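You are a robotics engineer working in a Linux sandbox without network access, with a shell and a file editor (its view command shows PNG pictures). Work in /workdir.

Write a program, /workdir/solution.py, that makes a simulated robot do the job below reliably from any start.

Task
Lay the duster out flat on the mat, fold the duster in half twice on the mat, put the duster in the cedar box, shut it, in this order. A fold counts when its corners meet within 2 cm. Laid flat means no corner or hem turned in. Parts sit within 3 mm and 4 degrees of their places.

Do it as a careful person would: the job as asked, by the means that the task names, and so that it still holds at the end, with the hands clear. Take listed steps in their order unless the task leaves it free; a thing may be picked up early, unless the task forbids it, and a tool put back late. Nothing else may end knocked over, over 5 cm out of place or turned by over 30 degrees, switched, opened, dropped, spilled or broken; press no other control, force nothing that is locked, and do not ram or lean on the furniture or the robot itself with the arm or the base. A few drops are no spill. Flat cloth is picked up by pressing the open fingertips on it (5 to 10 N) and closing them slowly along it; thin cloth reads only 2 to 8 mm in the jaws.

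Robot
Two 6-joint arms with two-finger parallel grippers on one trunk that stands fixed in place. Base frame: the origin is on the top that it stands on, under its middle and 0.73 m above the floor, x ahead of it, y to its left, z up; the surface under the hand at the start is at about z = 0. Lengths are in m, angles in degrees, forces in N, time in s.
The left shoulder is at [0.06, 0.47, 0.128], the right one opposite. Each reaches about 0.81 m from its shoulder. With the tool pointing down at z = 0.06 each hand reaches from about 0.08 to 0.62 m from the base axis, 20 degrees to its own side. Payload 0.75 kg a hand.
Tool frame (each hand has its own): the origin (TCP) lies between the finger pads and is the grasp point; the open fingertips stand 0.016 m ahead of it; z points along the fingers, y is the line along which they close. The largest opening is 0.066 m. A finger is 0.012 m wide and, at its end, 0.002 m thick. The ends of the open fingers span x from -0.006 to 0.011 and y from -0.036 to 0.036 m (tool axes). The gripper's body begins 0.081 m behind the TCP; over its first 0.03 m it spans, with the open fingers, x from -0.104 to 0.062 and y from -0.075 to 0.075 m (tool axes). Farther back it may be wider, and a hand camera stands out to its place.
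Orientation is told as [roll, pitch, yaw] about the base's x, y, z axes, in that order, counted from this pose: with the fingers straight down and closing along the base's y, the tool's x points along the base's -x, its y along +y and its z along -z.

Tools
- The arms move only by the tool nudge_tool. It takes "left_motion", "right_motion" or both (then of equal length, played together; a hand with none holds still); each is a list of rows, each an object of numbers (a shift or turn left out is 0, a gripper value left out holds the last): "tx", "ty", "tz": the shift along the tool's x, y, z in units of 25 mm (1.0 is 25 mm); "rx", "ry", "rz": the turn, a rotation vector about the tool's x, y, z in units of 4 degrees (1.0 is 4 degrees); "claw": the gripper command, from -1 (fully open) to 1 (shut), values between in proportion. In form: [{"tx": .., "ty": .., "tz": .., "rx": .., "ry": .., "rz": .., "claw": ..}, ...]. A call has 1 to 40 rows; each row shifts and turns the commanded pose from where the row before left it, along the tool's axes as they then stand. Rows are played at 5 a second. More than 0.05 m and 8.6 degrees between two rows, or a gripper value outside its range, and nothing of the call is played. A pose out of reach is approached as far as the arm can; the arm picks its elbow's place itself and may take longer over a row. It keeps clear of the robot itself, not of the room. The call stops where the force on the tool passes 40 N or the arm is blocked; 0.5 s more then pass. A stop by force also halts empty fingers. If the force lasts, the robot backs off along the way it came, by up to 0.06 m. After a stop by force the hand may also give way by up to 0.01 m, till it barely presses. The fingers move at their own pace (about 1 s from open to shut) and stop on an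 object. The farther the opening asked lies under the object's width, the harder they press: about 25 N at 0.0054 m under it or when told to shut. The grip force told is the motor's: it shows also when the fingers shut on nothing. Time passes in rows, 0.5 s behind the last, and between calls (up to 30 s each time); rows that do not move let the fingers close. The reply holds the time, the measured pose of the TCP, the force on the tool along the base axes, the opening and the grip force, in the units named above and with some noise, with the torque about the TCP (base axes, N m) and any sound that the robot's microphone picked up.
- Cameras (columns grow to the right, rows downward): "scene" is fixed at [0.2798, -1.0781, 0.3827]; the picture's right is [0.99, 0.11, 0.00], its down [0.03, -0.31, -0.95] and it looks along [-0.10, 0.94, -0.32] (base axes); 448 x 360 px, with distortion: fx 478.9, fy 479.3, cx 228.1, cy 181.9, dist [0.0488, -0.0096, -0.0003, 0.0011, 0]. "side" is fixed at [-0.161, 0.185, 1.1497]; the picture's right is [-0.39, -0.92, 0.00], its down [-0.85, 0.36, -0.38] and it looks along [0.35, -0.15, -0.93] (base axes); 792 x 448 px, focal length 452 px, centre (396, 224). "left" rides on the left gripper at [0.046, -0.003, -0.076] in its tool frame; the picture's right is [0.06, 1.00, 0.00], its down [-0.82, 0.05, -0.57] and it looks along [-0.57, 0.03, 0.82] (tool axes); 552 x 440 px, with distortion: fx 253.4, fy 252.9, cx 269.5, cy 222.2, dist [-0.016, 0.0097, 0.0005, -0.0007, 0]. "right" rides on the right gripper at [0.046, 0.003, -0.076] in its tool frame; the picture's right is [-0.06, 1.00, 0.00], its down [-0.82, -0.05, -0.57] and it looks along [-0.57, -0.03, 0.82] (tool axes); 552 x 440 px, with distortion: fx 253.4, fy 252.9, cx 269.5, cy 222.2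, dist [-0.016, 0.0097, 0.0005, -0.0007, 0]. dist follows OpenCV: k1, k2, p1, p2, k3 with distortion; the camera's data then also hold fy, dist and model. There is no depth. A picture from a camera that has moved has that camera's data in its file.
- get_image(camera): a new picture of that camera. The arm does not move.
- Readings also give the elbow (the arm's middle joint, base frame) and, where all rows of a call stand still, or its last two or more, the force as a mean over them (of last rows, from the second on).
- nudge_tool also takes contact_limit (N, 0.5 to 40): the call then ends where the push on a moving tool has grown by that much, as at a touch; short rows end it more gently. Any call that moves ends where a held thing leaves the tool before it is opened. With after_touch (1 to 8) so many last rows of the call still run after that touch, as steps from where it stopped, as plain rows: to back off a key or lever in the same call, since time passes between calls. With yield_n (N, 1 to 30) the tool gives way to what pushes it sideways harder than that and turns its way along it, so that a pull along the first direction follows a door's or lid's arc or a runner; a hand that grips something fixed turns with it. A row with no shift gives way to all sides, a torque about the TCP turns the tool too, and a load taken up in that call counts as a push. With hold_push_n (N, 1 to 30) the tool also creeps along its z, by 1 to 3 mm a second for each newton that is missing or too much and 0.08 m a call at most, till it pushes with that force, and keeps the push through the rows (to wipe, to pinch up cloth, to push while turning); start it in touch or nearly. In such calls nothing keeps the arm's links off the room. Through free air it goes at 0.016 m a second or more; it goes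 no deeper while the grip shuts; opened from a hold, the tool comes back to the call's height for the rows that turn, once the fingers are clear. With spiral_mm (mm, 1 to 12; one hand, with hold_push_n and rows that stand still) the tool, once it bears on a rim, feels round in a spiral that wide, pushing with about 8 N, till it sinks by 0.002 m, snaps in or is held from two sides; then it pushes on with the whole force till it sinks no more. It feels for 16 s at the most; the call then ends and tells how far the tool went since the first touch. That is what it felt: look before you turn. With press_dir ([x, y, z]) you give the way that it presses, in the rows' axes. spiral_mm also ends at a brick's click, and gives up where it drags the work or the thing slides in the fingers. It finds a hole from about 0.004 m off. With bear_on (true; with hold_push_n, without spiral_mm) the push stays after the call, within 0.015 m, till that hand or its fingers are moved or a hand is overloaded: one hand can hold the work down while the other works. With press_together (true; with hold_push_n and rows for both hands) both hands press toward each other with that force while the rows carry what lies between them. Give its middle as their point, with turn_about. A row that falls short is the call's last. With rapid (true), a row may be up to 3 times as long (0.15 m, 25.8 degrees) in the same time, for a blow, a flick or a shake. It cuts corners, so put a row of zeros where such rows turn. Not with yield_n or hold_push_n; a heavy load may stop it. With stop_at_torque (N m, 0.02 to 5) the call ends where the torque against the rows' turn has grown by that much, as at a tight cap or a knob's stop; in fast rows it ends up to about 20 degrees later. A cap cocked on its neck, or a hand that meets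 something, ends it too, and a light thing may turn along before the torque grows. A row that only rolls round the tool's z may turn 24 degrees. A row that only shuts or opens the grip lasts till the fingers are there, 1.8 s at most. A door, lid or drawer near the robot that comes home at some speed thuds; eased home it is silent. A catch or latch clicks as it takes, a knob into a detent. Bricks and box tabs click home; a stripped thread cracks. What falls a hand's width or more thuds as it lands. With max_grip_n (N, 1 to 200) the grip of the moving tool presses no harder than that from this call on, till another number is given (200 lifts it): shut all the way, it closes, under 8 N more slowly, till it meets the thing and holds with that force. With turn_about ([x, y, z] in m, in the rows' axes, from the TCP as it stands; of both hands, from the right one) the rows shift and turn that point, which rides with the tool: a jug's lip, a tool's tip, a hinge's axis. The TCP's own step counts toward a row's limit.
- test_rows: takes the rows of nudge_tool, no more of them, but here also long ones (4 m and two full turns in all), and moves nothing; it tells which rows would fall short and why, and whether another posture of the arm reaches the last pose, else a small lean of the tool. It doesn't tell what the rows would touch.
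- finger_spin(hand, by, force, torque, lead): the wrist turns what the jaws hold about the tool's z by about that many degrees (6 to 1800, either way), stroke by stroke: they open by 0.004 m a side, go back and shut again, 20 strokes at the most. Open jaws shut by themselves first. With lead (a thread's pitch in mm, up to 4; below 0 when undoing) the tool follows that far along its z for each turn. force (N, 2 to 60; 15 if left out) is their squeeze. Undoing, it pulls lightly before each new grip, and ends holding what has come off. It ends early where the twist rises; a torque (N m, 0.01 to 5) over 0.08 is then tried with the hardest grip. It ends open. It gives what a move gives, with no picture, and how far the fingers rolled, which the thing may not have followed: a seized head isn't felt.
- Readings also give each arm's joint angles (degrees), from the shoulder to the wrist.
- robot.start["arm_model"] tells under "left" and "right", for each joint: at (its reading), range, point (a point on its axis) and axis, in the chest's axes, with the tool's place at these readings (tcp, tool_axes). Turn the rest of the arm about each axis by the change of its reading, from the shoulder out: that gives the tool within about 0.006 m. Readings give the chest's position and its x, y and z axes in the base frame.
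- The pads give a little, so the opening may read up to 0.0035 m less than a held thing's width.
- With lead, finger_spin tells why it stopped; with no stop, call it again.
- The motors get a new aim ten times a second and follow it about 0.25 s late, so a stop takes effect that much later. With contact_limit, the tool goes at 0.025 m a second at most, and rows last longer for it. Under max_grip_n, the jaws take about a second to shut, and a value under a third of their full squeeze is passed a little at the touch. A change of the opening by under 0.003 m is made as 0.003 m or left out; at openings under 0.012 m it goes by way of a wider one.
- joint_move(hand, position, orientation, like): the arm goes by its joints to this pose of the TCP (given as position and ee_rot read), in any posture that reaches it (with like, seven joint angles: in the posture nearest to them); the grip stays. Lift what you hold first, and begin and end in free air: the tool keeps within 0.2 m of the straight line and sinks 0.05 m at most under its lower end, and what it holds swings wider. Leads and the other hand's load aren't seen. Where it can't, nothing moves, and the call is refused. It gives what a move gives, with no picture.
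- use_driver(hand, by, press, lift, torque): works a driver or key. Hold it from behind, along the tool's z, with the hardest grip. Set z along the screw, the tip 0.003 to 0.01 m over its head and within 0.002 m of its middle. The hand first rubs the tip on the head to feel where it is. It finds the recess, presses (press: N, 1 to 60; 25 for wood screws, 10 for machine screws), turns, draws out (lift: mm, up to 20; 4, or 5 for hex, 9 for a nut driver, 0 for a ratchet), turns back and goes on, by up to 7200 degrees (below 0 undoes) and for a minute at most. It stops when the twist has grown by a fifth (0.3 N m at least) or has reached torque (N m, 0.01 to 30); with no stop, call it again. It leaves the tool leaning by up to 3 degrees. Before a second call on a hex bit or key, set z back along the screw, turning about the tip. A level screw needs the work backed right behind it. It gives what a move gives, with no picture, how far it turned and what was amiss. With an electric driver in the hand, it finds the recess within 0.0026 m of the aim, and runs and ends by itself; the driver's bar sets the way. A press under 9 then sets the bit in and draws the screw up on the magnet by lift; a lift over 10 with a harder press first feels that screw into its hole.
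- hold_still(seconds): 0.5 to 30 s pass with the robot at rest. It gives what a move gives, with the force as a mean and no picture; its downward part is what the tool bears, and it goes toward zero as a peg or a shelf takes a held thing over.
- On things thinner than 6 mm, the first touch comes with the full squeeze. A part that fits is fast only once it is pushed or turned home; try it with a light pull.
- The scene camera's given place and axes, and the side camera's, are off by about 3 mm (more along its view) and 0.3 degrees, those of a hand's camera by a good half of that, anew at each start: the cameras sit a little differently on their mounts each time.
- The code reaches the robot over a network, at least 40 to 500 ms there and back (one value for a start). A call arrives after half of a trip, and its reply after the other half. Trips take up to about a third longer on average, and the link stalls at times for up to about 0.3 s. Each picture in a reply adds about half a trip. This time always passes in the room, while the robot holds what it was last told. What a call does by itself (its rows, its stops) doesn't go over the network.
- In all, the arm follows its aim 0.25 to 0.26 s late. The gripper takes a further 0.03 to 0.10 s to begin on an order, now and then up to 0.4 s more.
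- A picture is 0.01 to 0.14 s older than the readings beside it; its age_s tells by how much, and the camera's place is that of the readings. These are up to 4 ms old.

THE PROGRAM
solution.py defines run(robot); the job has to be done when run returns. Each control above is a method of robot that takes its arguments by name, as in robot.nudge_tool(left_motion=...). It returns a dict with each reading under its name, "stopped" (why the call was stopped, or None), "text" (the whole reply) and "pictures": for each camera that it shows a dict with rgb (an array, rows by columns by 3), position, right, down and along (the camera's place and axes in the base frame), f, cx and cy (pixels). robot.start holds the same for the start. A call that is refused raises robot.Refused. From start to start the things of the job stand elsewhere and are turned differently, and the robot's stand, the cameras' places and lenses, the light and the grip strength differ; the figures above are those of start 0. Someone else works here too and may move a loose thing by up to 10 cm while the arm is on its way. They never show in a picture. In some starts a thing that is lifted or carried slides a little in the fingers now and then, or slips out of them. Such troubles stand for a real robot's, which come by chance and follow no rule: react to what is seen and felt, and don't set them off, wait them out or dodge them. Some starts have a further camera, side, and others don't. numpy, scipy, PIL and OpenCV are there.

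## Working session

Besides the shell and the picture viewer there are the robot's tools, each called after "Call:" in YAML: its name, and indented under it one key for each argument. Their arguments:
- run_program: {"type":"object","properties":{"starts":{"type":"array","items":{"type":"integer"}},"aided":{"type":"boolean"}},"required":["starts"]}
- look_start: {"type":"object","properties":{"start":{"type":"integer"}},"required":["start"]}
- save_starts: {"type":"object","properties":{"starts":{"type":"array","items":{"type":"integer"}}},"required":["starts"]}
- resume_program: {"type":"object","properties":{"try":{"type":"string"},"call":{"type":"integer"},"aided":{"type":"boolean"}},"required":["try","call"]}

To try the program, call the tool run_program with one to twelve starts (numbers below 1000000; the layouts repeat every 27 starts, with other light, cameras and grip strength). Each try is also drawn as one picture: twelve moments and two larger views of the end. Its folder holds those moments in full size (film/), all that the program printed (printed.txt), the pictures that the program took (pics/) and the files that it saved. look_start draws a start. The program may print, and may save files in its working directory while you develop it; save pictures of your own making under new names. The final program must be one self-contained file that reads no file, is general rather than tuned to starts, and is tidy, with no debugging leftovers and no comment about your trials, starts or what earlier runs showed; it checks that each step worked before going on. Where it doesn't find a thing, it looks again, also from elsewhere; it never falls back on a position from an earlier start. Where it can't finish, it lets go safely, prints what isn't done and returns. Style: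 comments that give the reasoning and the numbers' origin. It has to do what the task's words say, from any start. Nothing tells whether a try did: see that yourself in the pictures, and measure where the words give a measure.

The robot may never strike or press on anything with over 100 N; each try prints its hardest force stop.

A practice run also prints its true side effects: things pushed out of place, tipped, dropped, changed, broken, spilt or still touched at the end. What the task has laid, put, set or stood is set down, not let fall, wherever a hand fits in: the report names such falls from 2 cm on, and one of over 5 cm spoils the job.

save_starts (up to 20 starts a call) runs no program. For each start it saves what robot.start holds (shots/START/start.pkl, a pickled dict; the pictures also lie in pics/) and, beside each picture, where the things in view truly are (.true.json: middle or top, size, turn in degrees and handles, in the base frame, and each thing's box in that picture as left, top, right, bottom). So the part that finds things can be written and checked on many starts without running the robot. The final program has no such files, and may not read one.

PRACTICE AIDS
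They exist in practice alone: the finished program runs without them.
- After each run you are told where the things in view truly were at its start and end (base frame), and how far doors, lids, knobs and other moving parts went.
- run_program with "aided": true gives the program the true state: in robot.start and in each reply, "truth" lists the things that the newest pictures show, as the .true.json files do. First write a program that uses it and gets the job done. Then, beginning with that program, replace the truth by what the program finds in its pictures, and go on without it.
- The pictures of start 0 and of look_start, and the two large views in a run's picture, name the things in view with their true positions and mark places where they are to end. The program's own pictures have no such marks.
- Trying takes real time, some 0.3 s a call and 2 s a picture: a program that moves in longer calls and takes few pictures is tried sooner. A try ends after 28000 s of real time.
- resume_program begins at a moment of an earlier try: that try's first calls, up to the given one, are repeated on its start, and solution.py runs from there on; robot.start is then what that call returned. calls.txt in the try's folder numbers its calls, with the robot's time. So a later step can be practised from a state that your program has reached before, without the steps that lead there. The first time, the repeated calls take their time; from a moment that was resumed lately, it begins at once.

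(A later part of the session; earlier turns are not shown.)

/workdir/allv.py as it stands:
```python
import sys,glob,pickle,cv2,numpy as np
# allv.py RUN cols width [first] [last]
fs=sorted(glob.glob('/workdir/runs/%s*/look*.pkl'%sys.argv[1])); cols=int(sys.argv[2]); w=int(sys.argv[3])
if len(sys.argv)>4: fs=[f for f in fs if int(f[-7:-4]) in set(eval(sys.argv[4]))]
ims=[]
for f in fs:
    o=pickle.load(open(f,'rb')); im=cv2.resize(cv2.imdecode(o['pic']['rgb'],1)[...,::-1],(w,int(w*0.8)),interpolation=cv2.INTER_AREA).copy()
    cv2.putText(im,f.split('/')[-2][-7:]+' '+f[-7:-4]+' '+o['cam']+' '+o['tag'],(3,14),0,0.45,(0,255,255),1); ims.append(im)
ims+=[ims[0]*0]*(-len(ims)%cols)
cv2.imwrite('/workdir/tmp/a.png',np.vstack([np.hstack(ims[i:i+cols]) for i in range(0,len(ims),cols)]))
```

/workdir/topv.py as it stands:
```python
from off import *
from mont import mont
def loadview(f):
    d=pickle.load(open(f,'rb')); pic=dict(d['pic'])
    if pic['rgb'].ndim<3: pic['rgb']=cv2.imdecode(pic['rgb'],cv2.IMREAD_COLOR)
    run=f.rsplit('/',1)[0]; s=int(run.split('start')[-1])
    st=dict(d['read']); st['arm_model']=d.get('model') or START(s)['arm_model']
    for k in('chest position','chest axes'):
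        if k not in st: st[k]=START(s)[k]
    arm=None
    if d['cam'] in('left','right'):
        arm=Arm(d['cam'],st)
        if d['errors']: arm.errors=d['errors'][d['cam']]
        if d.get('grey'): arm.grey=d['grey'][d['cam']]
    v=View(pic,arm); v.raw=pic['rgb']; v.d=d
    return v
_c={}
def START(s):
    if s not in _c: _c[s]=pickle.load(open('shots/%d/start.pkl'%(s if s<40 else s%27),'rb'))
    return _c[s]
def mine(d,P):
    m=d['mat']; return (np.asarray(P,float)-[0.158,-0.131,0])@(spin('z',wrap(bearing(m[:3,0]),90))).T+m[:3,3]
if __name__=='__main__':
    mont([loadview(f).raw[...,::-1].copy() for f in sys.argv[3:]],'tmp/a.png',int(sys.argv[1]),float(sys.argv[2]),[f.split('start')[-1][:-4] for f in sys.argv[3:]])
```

```bash
cd /workdir; cat runs/073_start32/log.txt | cut -c1-300 | grep -v "^ #.* look" | sed -n '/#18 /,$p'; python3 allv.py 073_start32 4 400 "range(5,17)"
```

```text
 #18 t291.9 l 4 [0.3118, -0.0585, 0.0222] [-3.1, -37.2, 0.5] F [0.02, -4.8, 8.55] w 0.0297 0.0   
 #19 t293.5 l 4 [0.3118, -0.0584, 0.0222] [-3.1, -37.2, 0.5] F [0.44, -4.21, 8.68] w 0.0297 0.2   
 #20 t295.1 l 4 [0.3118, -0.0586, 0.0221] [-3.2, -37.2, 0.6] F [-0.01, -3.3, 9.35] w 0.0297 0.1   
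 #21 t298.0 l 8 [0.3137, -0.0707, 0.0224] [-3.2, -37.4, 0.9] F [0.06, -1.99, 9.24] w 0.0018 33.1   
 #22 t300.3 l 7 [0.3108, -0.0687, 0.0336] [-30.2, -31.6, 15.8] F [4.4, -16.3, -5.6] w 0.0018 32.6   
 #23 t301.5 l 2 [0.3109, -0.0712, 0.0409] [-31.9, -31.4, 16.7] F [3.5, -13.7, -4.5] w 0.0018 32.6   
 #24 t302.6 l 2 [0.3069, -0.0724, 0.0423] [-32.0, -31.4, 16.4] F [2.4, -7.7, -7.4] w 0.0018 33.0   
 #25 t305.6 r 10 [0.375, -0.079, 0.0614] [52.3, -5.5, 59.0] F [1.1, 1.0, 4.5] w 0.0597 0.1   
 #26 t306.8 r 2 [0.3722, -0.081, 0.0543] [52.4, -4.6, 58.7] F [-0.4, -0.4, 1.7] w 0.0597 0.1   
 #27 t308.2 r 3 [0.3663, -0.0856, 0.0414] [52.6, -4.0, 58.5] F [13.1, 7.8, 0.8] w 0.0594 0.0   
LEG pre [316, -78, 29] [[76, -171, 4], [82, -170, 1], [355, -188, 1], [347, -191, 4]]
 #29 t311.1 r 8 [0.3422, -0.0932, 0.0413] [52.1, -5.0, 56.1] F [16.7, 4.2, -0.4] w 0.0594 0.0   
LEG in [[75, -171, 4], [82, -170, 1], [352, -189, 1], [344, -192, 3]]
 #31 t313.9 r 8 [0.323, -0.1178, 0.0409] [52.6, -5.4, 58.4] F [11.1, 9.5, -0.9] w 0.0594 0.0   
LEG half [[75, -170, 4], [81, -169, 1], [349, -187, 9], [335, -195, 8]]
 #33 t316.9 r 8 [0.3181, -0.1576, 0.0407] [52.7, -5.4, 58.5] F [10.2, 8.4, -1.1] w 0.0594 0.0   
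LEG end [[75, -170, 4], [81, -169, 1], [333, -200, 25], [317, -201, 32]]
 #35 t318.9 r 3 [0.3179, -0.1589, 0.0406] [52.7, -5.3, 58.5] F [5.5, 6.3, -0.5] w 0.0594 0.0   
 #36 t321.5 r 9 [0.3354, -0.1743, 0.0271] [52.4, -5.2, 58.3] F [-9.91, -3.03, 3.59] w 0.0024 32.6   
ACT scoop True [0.0018, 0.0024] tips [[316, -79, 32], [319, -171, 11]] plan [[318, -73], [321, -169]] [[75, -170, 4], [81, -169, 1], [340, -195, 34], [327, -200, 33]] t322 #37
 #38 t327.8 l 25 [0.1592, -0.0495, 0.0638] [33.4, -28.0, -171.3] F [-4.7, 8.3, 1.6] w 0.0021 33.0   
 #38 t327.8 r 25 [0.1363, -0.1609, 0.0566] [-36.0, -9.4, 113.6] F [1.5, -1.0, 3.2] w 0.0024 33.3   
ACT shift [7, -4] target [99, -175] tip [140, -151, 45] [[107, -180, 4], [112, -179, 1], [126, -169, 75], [130, -179, 64]]
 #40 t330.2 l 5 [0.1582, -0.0546, 0.0371] [36.1, -16.7, 166.8] F [-5.4, 9.3, 1.4] w 0.0021 32.6   
 #40 t330.2 r 5 [0.1331, -0.1661, 0.0253] [-44.5, 2.8, 117.5] F [2.0, -2.6, 4.1] w 0.0024 32.9   
 #41 t331.5 l 2 [0.1597, -0.059, 0.0335] [36.1, -17.0, 167.1] F [-5.0, 10.2, 2.4] w 0.0021 33.3   
 #41 t331.5 r 2 [0.1311, -0.1685, 0.0241] [-44.5, 3.1, 117.6] F [1.1, 1.7, 3.7] w 0.0024 33.0   
 #42 t332.7 l 2 [0.1582, -0.0599, 0.0334] [36.2, -17.3, 166.9] F [-3.4, 8.6, 2.6] w 0.0021 33.1   
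 #42 t332.7 r 2 [0.1311, -0.1711, 0.0222] [-44.2, 3.5, 117.9] F [-1.0, 2.4, 5.0] w 0.0024 33.0   
 #43 t335.4 l 4 [0.1578, -0.0597, 0.0335] [36.1, -17.4, 166.8] F [-1.23, 1.7, -0.62] w 0.0201 0.2   
 #43 t335.4 r 4 [0.1306, -0.1723, 0.0209] [-43.9, 3.7, 118.1] F [-0.42, 0.64, 2.99] w 0.0204 0.0   
 #44 t337.4 l 6 [0.1766, -0.0372, 0.0631] [35.8, -17.7, 166.8] F [4.5, -12.9, -4.1] w 0.0201 0.0   
 #44 t337.4 r 6 [0.1001, -0.1924, 0.0503] [-43.4, 5.2, 118.3] F [1.6, 1.8, -8.1] w 0.0204 0.1   
ACT turned True t337 #44
 #45 t340.6 l 4 [0.1761, -0.0368, 0.0633] [35.7, -17.9, 166.6] F [-2.35, 3.74, -0.29] w 0.0399 0.0   
 #45 t340.6 r 4 [0.1, -0.192, 0.0515] [-43.4, 5.2, 118.1] F [-0.89, 2.61, -5.96] w 0.0405 0.1   
 #46 t342.2 l 4 [0.1759, -0.0346, 0.1133] [35.3, -18.2, 167.0] F [0.6, -1.8, -5.9] w 0.0399 0.0   
 #46 t342.2 r 4 [0.0984, -0.1922, 0.1152] [-43.1, 5.2, 119.1] F [0.3, 0.4, -7.0] w 0.0405 0.2   
 #49 t348.3 l 21 [0.2718, 0.2719, 0.2184] [0.3, -0.9, -47.9] F [6.3, -7.3, 2.4] w 0.066 0.1   
 #49 t348.3 r 21 [0.1854, -0.2266, 0.3142] [1.3, -10.9, 95.0] F [0.0, 1.2, -5.5] w 0.066 0.1   
QUAD 2 F2 t348 #50 open 0.27 mid [167, -114] sides [142, 138, 134, 142] diag [202, 190] blunt [9, 4, 3, 3] tip [138, 124, 107, 122] stray 6 true sides [6, 5, 3, 10] diag [9, 8] open 0.27 top 0.021 z[4, 11, 1, 1] GAPS [7, 11, 8, 10, 11, 9] [[101, -185, 4], [108, -183, 1], [109, -188, 11], [109, -191,
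 #51 t351.9 r 10 [0.1671, -0.2118, 0.0519] [-3.3, -42.1, 94.8] F [-0.5, 0.3, 3.8] w 0.066 0.0   
 #53 t355.4 r 11 [0.2658, -0.2627, 0.216] [3.0, -0.8, 54.8] F [-7.4, -5.5, -4.4] w 0.066 0.1   
STEP stow t355 #53
 #55 t358.2 l 8 [0.2914, 0.1967, 0.1883] [1.9, 24.5, -86.6] F [-5.5, 10.3, -4.2] w 0.066 0.1   
FOUND box [288.6 201.9] [-0.4127] (array([289.3, 202.3,  35. ]), -90.0, 0) t358 #56
PLAN Stow tried 1 tests 1 cpu 0.1 0
 #58 t363.6 l 14 [0.2338, -0.027, 0.0469] [-44.6, 0.7, -37.0] F [1.2, -0.7, 4.8] w 0.0399 0.1   
 #58 t363.6 r 14 [0.2666, -0.263, 0.2174] [2.9, -0.8, 54.5] F [-2.8, -2.5, -1.0] w 0.0399 0.0   
 #59 t364.8 l 2 [0.234, -0.029, 0.0383] [-44.8, 1.1, -36.3] F [1.2, 0.0, 4.2] w 0.0399 0.1   
 #60 t366.2 l 3 [0.2316, -0.0306, 0.0296] [-44.7, 1.2, -36.2] F [0.8, -0.8, 4.6] w 0.0399 0.0   
 #61 t368.2 l 6 [0.2138, -0.0505, 0.0273] [-44.6, 1.4, -36.3] F [-4.5, 11.8, 5.3] w 0.0399 0.2   
 #62 t370.9 l 9 [0.2174, -0.0462, 0.0224] [-44.8, 0.8, -36.6] F [2.37, -6.98, 2.44] w 0.003 33.3   
ACT beak True 0.003 [-4, -4, 10] t371 #62
 #63 t379.3 l 38 [0.3489, 0.2685, 0.0593] [-33.2, 0.8, -43.2] F [-9.6, 2.3, 0.3] w 0.003 32.7   
 #64 t380.9 l 4 [0.3468, 0.2643, 0.0604] [-33.2, 1.3, -43.0] F [1.1, -0.6, -3.8] w 0.0198 0.0   
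 #65 t383.5 l 9 [0.3834, 0.3026, 0.1391] [-33.7, 1.8, -43.3] F [1.0, -0.2, -6.6] w 0.0198 0.0   
 #67 t386.9 l 11 [0.2913, 0.1991, 0.1827] [1.1, 25.3, -86.9] F [0.1, -0.4, -3.7] w 0.066 0.0   
FOUND box [288.8 202.1] [-0.4154] (array([289.3, 202.3,  35. ]), -90.0, 0) t387 #68
QUAD 3 box t387 #68 open 0.26 mid [301, 207] sides [133, 135, 131, 145] diag [201, 183] blunt [12, 1, 1, 2] tip [119, 114, 103, 105] stray 9 true sides [10, 13, 18, 6] diag [22, 7] open 0.27 top 0.038 z[22, 30, 18, 21] GAPS [10, 18, 20, 6, 24, 8] [[236, 141, 21], [245, 137, 18], [255, 129, 30], [238
END t387 #68
```

View /workdir/tmp/a.png

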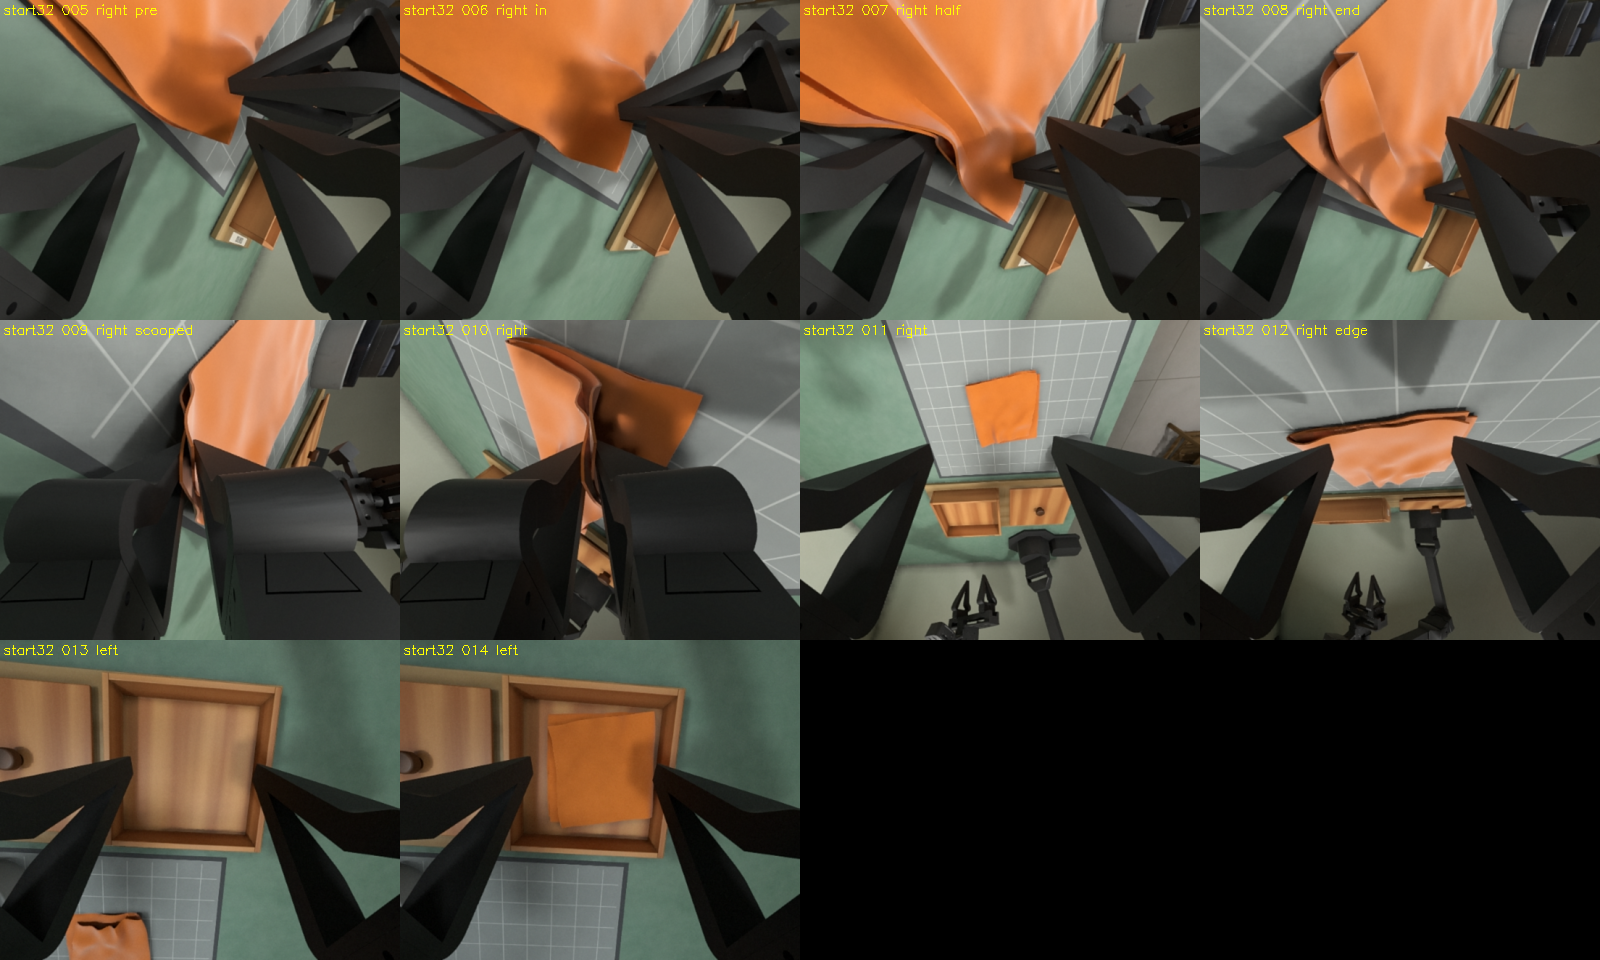

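```bash
cd /workdir && cat tmp/exp_batch.py; cat sheet.py; python3 sheet.py 060 10 158 25,29,30,31,33,34,35 2>&1 | tail -3; grep -h "^QUAD\|^ACT\|^HEMS" runs/060_start35/log.txt | cut -c1-230 | head -40
```

```text
MOST_LAYS=9; MOST_ROUNDS=2
def _folded(q,l,w): return np.abs(q.sides-[l,w,l,w]).max()<0.025 and q.stray<0.02
Quad.is_folded=_folded
# sheet.py RUN cols size start... : one row (or more) per start
from outv import *
run,cols,size=sys.argv[1],int(sys.argv[2]),float(sys.argv[3]); ims=[];labs=[]
ds=sorted(glob.glob('runs/%s_start*'%run),key=lambda d:int(d.split('start')[-1]))
for d in ds:
    if sys.argv[4:] and d.split('start')[-1] not in sys.argv[4:]: continue
    r=[outim(f,size,1590//cols) for f in sorted(glob.glob(d+'/out*.pkl'))]
    ims+=[x[0] for x in r]; labs+=[x[1] for x in r]
    while len(ims)%cols: ims.append(ims[-1]*0); labs.append('')
mont(ims,'tmp/a.png',cols,1,labs)
  File "/workdir/mont.py", line 11, in mont
    H=max(i.shape[0] for i in ims);W=max(i.shape[1] for i in ims)
ValueError: max() iterable argument is empty
QUAD 1 start t47 #39 open 0.27 mid [278, -456] sides [152, 144, 155, 171] diag [167, 262] blunt [35, 11, 3, 21] tip [111, 108, 136, 122] stray 31 true sides [86, 189, 187, 75] diag [236, 114] open 0.29 top 0.052 z[19, 17, 7, 1]
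HEMS []
ACT corner True [19] t75 #50
QUAD 2 corner t85 #61 open 0.40 mid [254, -213] sides [163, 342, 141, 237] diag [247, 383] blunt [21, 12, 13, 75] tip [164, 69, 143, 173] stray 46 true sides [97, 262, 164, 193] diag [356, 98] open 0.4 top 0.032 z[1, 2, 1, 1]
HEMS [(4.0, 249, -77), (6.6, 279, -73)]
ACT ends True [22, 21] t119 #80
QUAD 3 ends t128 #89 open 0.42 mid [353, -158] sides [194, 364, 172, 269] diag [416, 292] blunt [130, 1, 22, 40] tip [177, 93, 102, 173] stray 82 true sides [258, 226, 240, 225] diag [353, 35] open 0.41 top 0.043 z[1, 2, 6, 11]
HEMS [(6.7, 222, -127), (7.0, 219, -38), (7.2, 256, -124), (7.3, 164, -122)]
ACT hem True [21, 35] t161 #103
QUAD 4 hem t173 #114 open 0.49 mid [180, -230] sides [109, 399, 221, 255] diag [414, 297] blunt [79, 3, 29, 24] tip [171, 91, 104, 151] stray 61 true sides [204, 209, 265, 223] diag [385, 78] open 0.49 top 0.025 z[6, 6, 3, 1]
HEMS [(3.2, 217, -87), (5.6, 262, -11), (6.0, 181, -5)]
ACT ends True [34, 34] t203 #126
QUAD 5 ends t216 #135 open 0.46 mid [370, -152] sides [77, 383, 218, 407] diag [392, 438] blunt [58, 3, 15, 156] tip [170, 62, 63, 172] stray 89 true sides [212, 207, 267, 232] diag [388, 81] open 0.45 top 0.026 z[11, 11, 15, 7]
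HEMS [(3.3, 226, -131), (5.2, 263, -53), (6.3, 182, -47)]
ACT corner True [34] t252 #146
QUAD 6 corner t262 #157 open 0.29 mid [280, -247] sides [200, 78, 150, 194] diag [241, 184] blunt [7, 7, 2, 9] tip [99, 147, 122, 131] stray 43 true sides [135, 182, 229, 183] diag [47, 58] open 0.29 top 0.035 z[1, 1, 1, 1]
HEMS [(5.8, 164, -68), (5.9, 174, 60), (7.3, 193, -64)]
ACT corner True [29] t295 #168
QUAD 7 corner t305 #176 open 0.29 mid [263, -219] sides [99, 355, 114, 206] diag [290, 291] blunt [14, 7, 23, 13] tip [159, 132, 105, 163] stray 21 true sides [216, 115, 175, 157] diag [331, 61] open 0.3 top 0.038 z[3, 1, 4, 4]
HEMS [(4.5, 256, -76), (6.1, 190, 88), (7.0, 239, 87), (7.5, 210, 92)]
ACT ends True [27, 22] t341 #193
QUAD 8 ends t351 #202 open 0.32 mid [381, -130] sides [160, 359, 126, 243] diag [265, 381] blunt [13, 20, 1, 94] tip [129, 116, 58, 175] stray 60 true sides [208, 153, 191, 178] diag [336, 39] open 0.32 top 0.038 z[1, 1, 14, 14]
HEMS [(9.5, 231, -113), (11.5, 202, -68), (11.9, 173, -46)]
ACT corner True [35] t387 #216
QUAD 9 corner t397 #224 open 0.33 mid [283, -227] sides [83, 286, 130, 309] diag [298, 331] blunt [17, 35, 46, 1] tip [145, 99, 168, 168] stray 46 true sides [209, 135, 171, 189] diag [340, 44] open 0.35 top 0.035 z[7, 7, 1, 1]
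HEMS [(5.0, 233, 80), (10.4, 179, 154)]
ACT ends True [35, 30] t428 #237
QUAD 10 ends t436 #246 open 0.51 mid [443, -154] sides [235, 278, 250, 252] diag [364, 354] blunt [3, 157, 3, 2] tip [98, 167, 66, 101] stray 111 true sides [249, 255, 255, 213] diag [378, 37] open 0.5 top 0.023 z[7, 7, 9, 3]
```

```bash
cd /workdir && cat outv.py; python3 sheet.py 060 11 0.5 25 29 30 31 33 34 35 2>&1 | tail -3
```

```text
from topv import *
def outim(f,size=0.46,px_=256):
    o=pickle.load(open(f,'rb')); run=f.rsplit('/',1)[0]; mid=(o['rim'].min(0)+o['rim'].max(0))/2; cell=size/px_; h=o['height']
    ch=Chart(mid,size,cell); P=np.dstack([ch.places,np.full(ch.places.shape[:2],h)]); Q=np.zeros(P.shape[:2]); im=np.zeros(P.shape,np.uint8)
    for n in o['looks']:
        v=loadview('%s/look%03d.pkl'%(run,n)); q=sight_quality(P,v,v.pose,v.tool); b=q>Q; Q[b]=q[b]; im[b]=np.nan_to_num(ch.draw(v,v.raw,h))[b][:,::-1]
    px=lambda p: tuple(int(x) for x in np.round((np.asarray(p)[:2]-ch.origin)/cell)[::-1])
    for p in o['rim'][::4]:
        x,y=px(p)
        if 0<=x<im.shape[1] and 0<=y<im.shape[0]: im[y,x]=(255,255,255)
    if o['truth'] is not None:
        for i,c in enumerate(o['truth']): cv2.circle(im,px(c),3,(255,0,0),1); cv2.putText(im,str(i),(px(c)[0]+4,px(c)[1]),0,0.4,(255,0,0),1)
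    for p in o.get('marks',[]): cv2.drawMarker(im,px(p),(0,0,0),cv2.MARKER_CROSS,8,1)
    return im,'%s/%d %s %.2f'%(run.split('start')[-1],int(f[-7:-4]),o['tag'],o['open']),o,px
if __name__=='__main__':
    cols=int(sys.argv[1]); r=[outim(f,float(sys.argv[2]),1590//cols) for f in sys.argv[3:]]; mont([x[0] for x in r],'tmp/a.png',cols,1,[x[1] for x in r])
```

View /workdir/tmp/a.png

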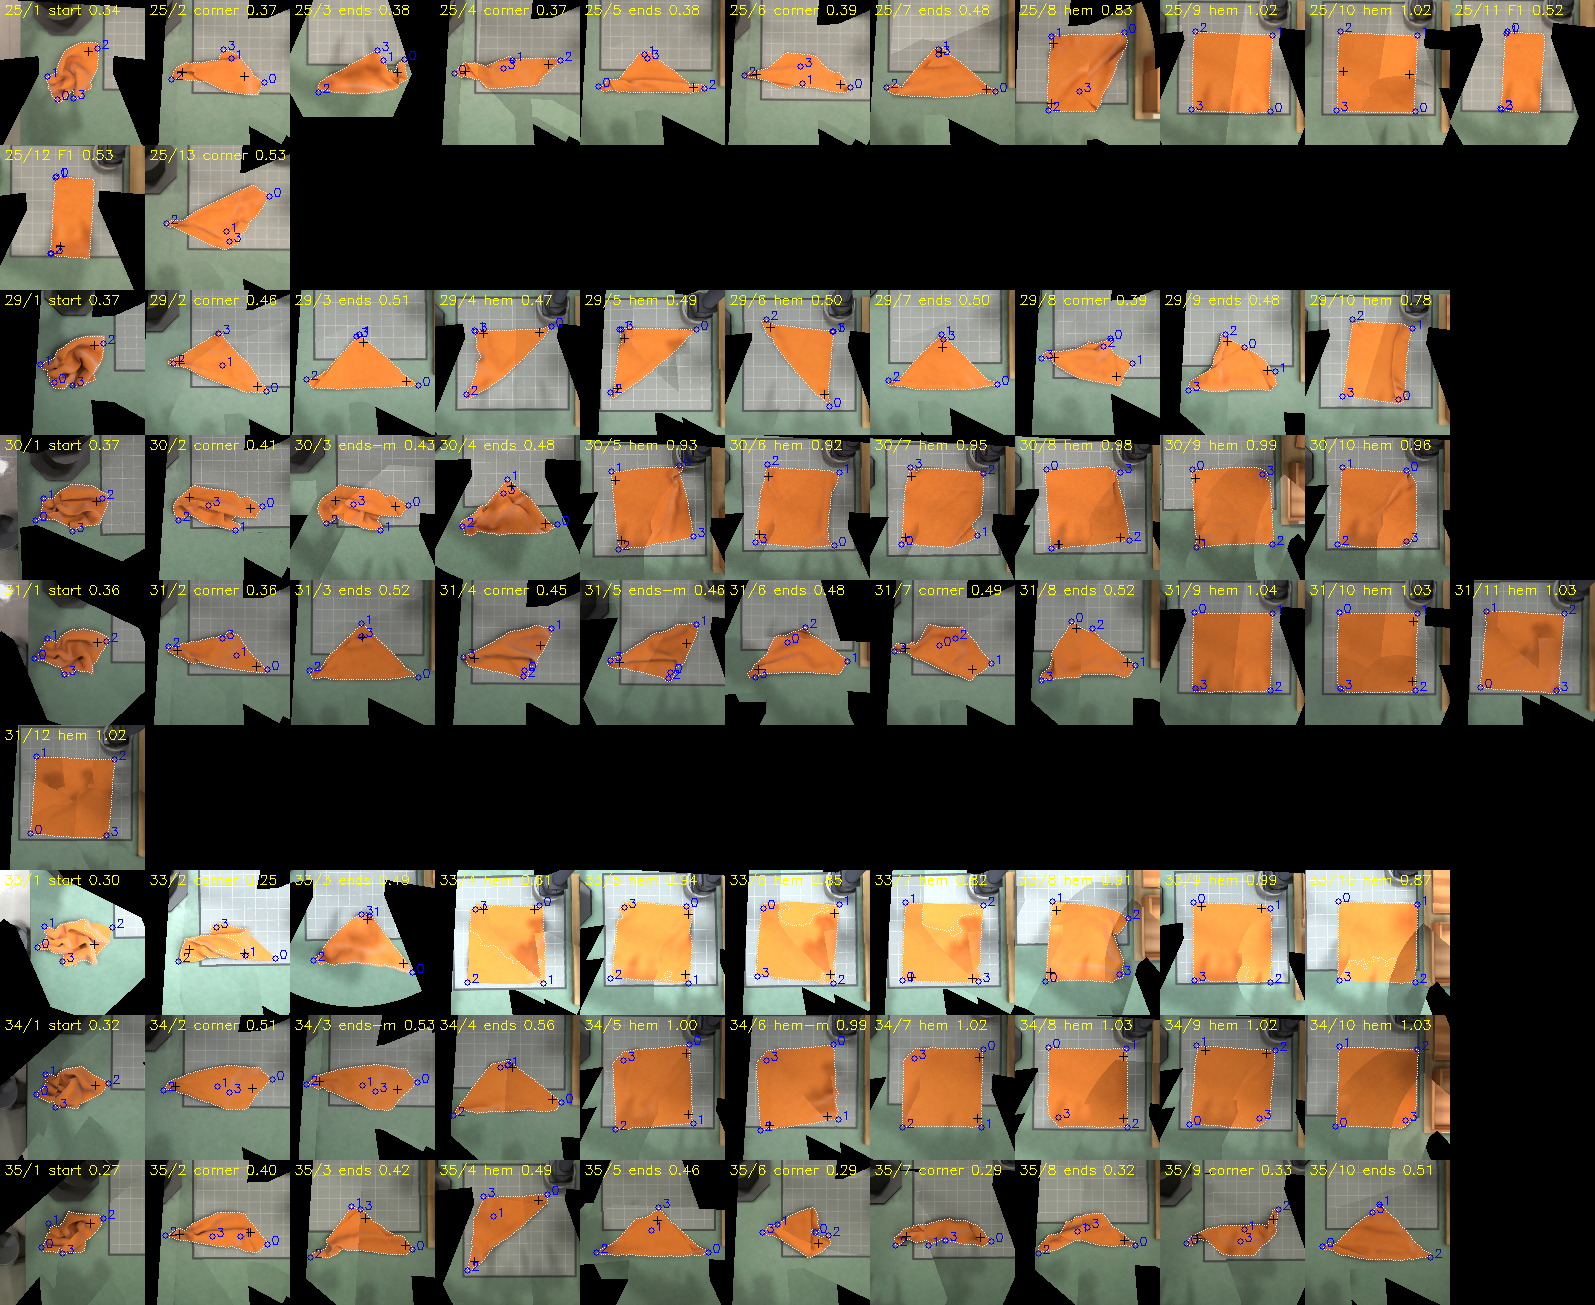

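```bash
cd /workdir && grep -h "^QUAD\|^ACT" runs/060_start34/log.txt runs/060_start30/log.txt | cut -c1-250 | sed -n '9,20p;28,42p'; python3 outv.py 4 0.36 runs/060_start34/out00{5,8}.pkl runs/060_start34/out010.pkl runs/060_start30/out00{5,6,7,8,9}.pkl runs/060_start30/out010.pkl runs/060_start31/out009.pkl runs/060_start31/out011.pkl runs/060_start31/out012.pkl
```

```text
QUAD 5 hem t245 #133 open 1.00 mid [211, -153] sides [270, 268, 273, 269] diag [372, 391] blunt [26, 1, 4, 4] tip [172, 90, 110, 104] stray 19 true sides [273, 271, 241, 237] diag [393, 325] open 0.97 top 0.011 z[1, 8, 1, 1]
ACT hem missed [31, 0] t276 #146
QUAD 6 hem-m t291 #155 open 0.99 mid [209, -150] sides [276, 271, 257, 272] diag [370, 391] blunt [28, 6, 3, 3] tip [166, 101, 102, 107] stray 19 true sides [262, 272, 244, 241] diag [392, 323] open 0.96 top 0.014 z[1, 7, 2, 1]
ACT hem True [28, 28] t325 #168
QUAD 7 hem t340 #179 open 1.02 mid [289, -141] sides [273, 274, 272, 272] diag [382, 390] blunt [27, 3, 2, 4] tip [164, 97, 105, 105] stray 20 true sides [273, 276, 244, 243] diag [392, 337] open 0.99 top 0.008 z[1, 4, 3, 1]
ACT hem True [31, 22] t384 #194
QUAD 8 hem t399 #205 open 1.03 mid [204, -140] sides [273, 275, 270, 273] diag [388, 384] blunt [0, 27, 3, 4] tip [105, 161, 105, 97] stray 19 true sides [272, 275, 243, 246] diag [392, 337] open 0.99 top 0.007 z[1, 1, 5, 2]
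ACT hem True [31, 31] t440 #220
QUAD 9 hem t456 #231 open 1.02 mid [203, -145] sides [273, 272, 274, 272] diag [383, 389] blunt [3, 4, 28, 2] tip [94, 115, 164, 105] stray 20 true sides [273, 273, 242, 244] diag [391, 335] open 0.99 top 0.007 z[2, 1, 1, 6]
ACT hem True [34, 37] t491 #243
QUAD 10 hem t511 #258 open 1.03 mid [252, -82] sides [273, 272, 275, 275] diag [385, 389] blunt [3, 3, 27, 1] tip [104, 105, 168, 105] stray 20 true sides [277, 270, 252, 244] diag [390, 345] open 0.99 top 0.014 z[2, 1, 1, 6]
QUAD 1 start t42 #36 open 0.37 mid [250, -423] sides [129, 201, 164, 230] diag [253, 266] blunt [58, 1, 34, 24] tip [165, 83, 140, 149] stray 42 true sides [80, 205, 156, 132] diag [244, 150] open 0.37 top 0.044 z[11, 19, 5, 1]
QUAD 5 hem t196 #120 open 0.93 mid [179, -122] sides [275, 268, 255, 238] diag [370, 362] blunt [5, 7, 8, 1] tip [109, 105, 126, 125] stray 8 true sides [238, 271, 262, 251] diag [359, 363] open 0.89 top 0.026 z[1, 1, 1, 16]
ACT hem True [23, 39] t235 #137
QUAD 6 hem t248 #148 open 0.92 mid [201, -142] sides [268, 247, 270, 242] diag [353, 373] blunt [9, 8, 9, 4] tip [104, 125, 168, 116] stray 23 true sides [253, 249, 273, 272] diag [363, 377] open 0.9 top 0.024 z[1, 1, 10, 1]
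ACT hem True [23, 31] t286 #165
QUAD 7 hem t300 #176 open 0.95 mid [186, -131] sides [268, 255, 268, 277] diag [367, 387] blunt [14, 0, 31, 11] tip [100, 104, 171, 105] stray 24 true sides [267, 217, 256, 269] diag [378, 333] open 0.93 top 0.02 z[1, 6, 5, 1]
ACT hem True [43, 31] t339 #193
QUAD 8 hem t353 #204 open 0.98 mid [188, -143] sides [275, 280, 265, 244] diag [387, 365] blunt [6, 4, 10, 17] tip [113, 106, 127, 102] stray 13 true sides [274, 272, 238, 256] diag [378, 356] open 0.95 top 0.017 z[1, 7, 1, 1]
ACT hem True [27, 27] t384 #217
QUAD 9 hem t400 #232 open 0.99 mid [341, -79] sides [266, 269, 268, 271] diag [382, 377] blunt [5, 2, 5, 23] tip [103, 95, 117, 155] stray 16 true sides [270, 265, 247, 244] diag [380, 344] open 0.98 top 0.014 z[1, 6, 1, 1]
ACT hem True [31, 23] t436 #249
QUAD 10 hem t450 #260 open 0.96 mid [210, -141] sides [274, 270, 261, 259] diag [379, 373] blunt [3, 8, 27, 19] tip [113, 128, 126, 137] stray 18 true sides [224, 268, 240, 245] diag [349, 341] open 0.94 top 0.018 z[1, 1, 1, 1]
```

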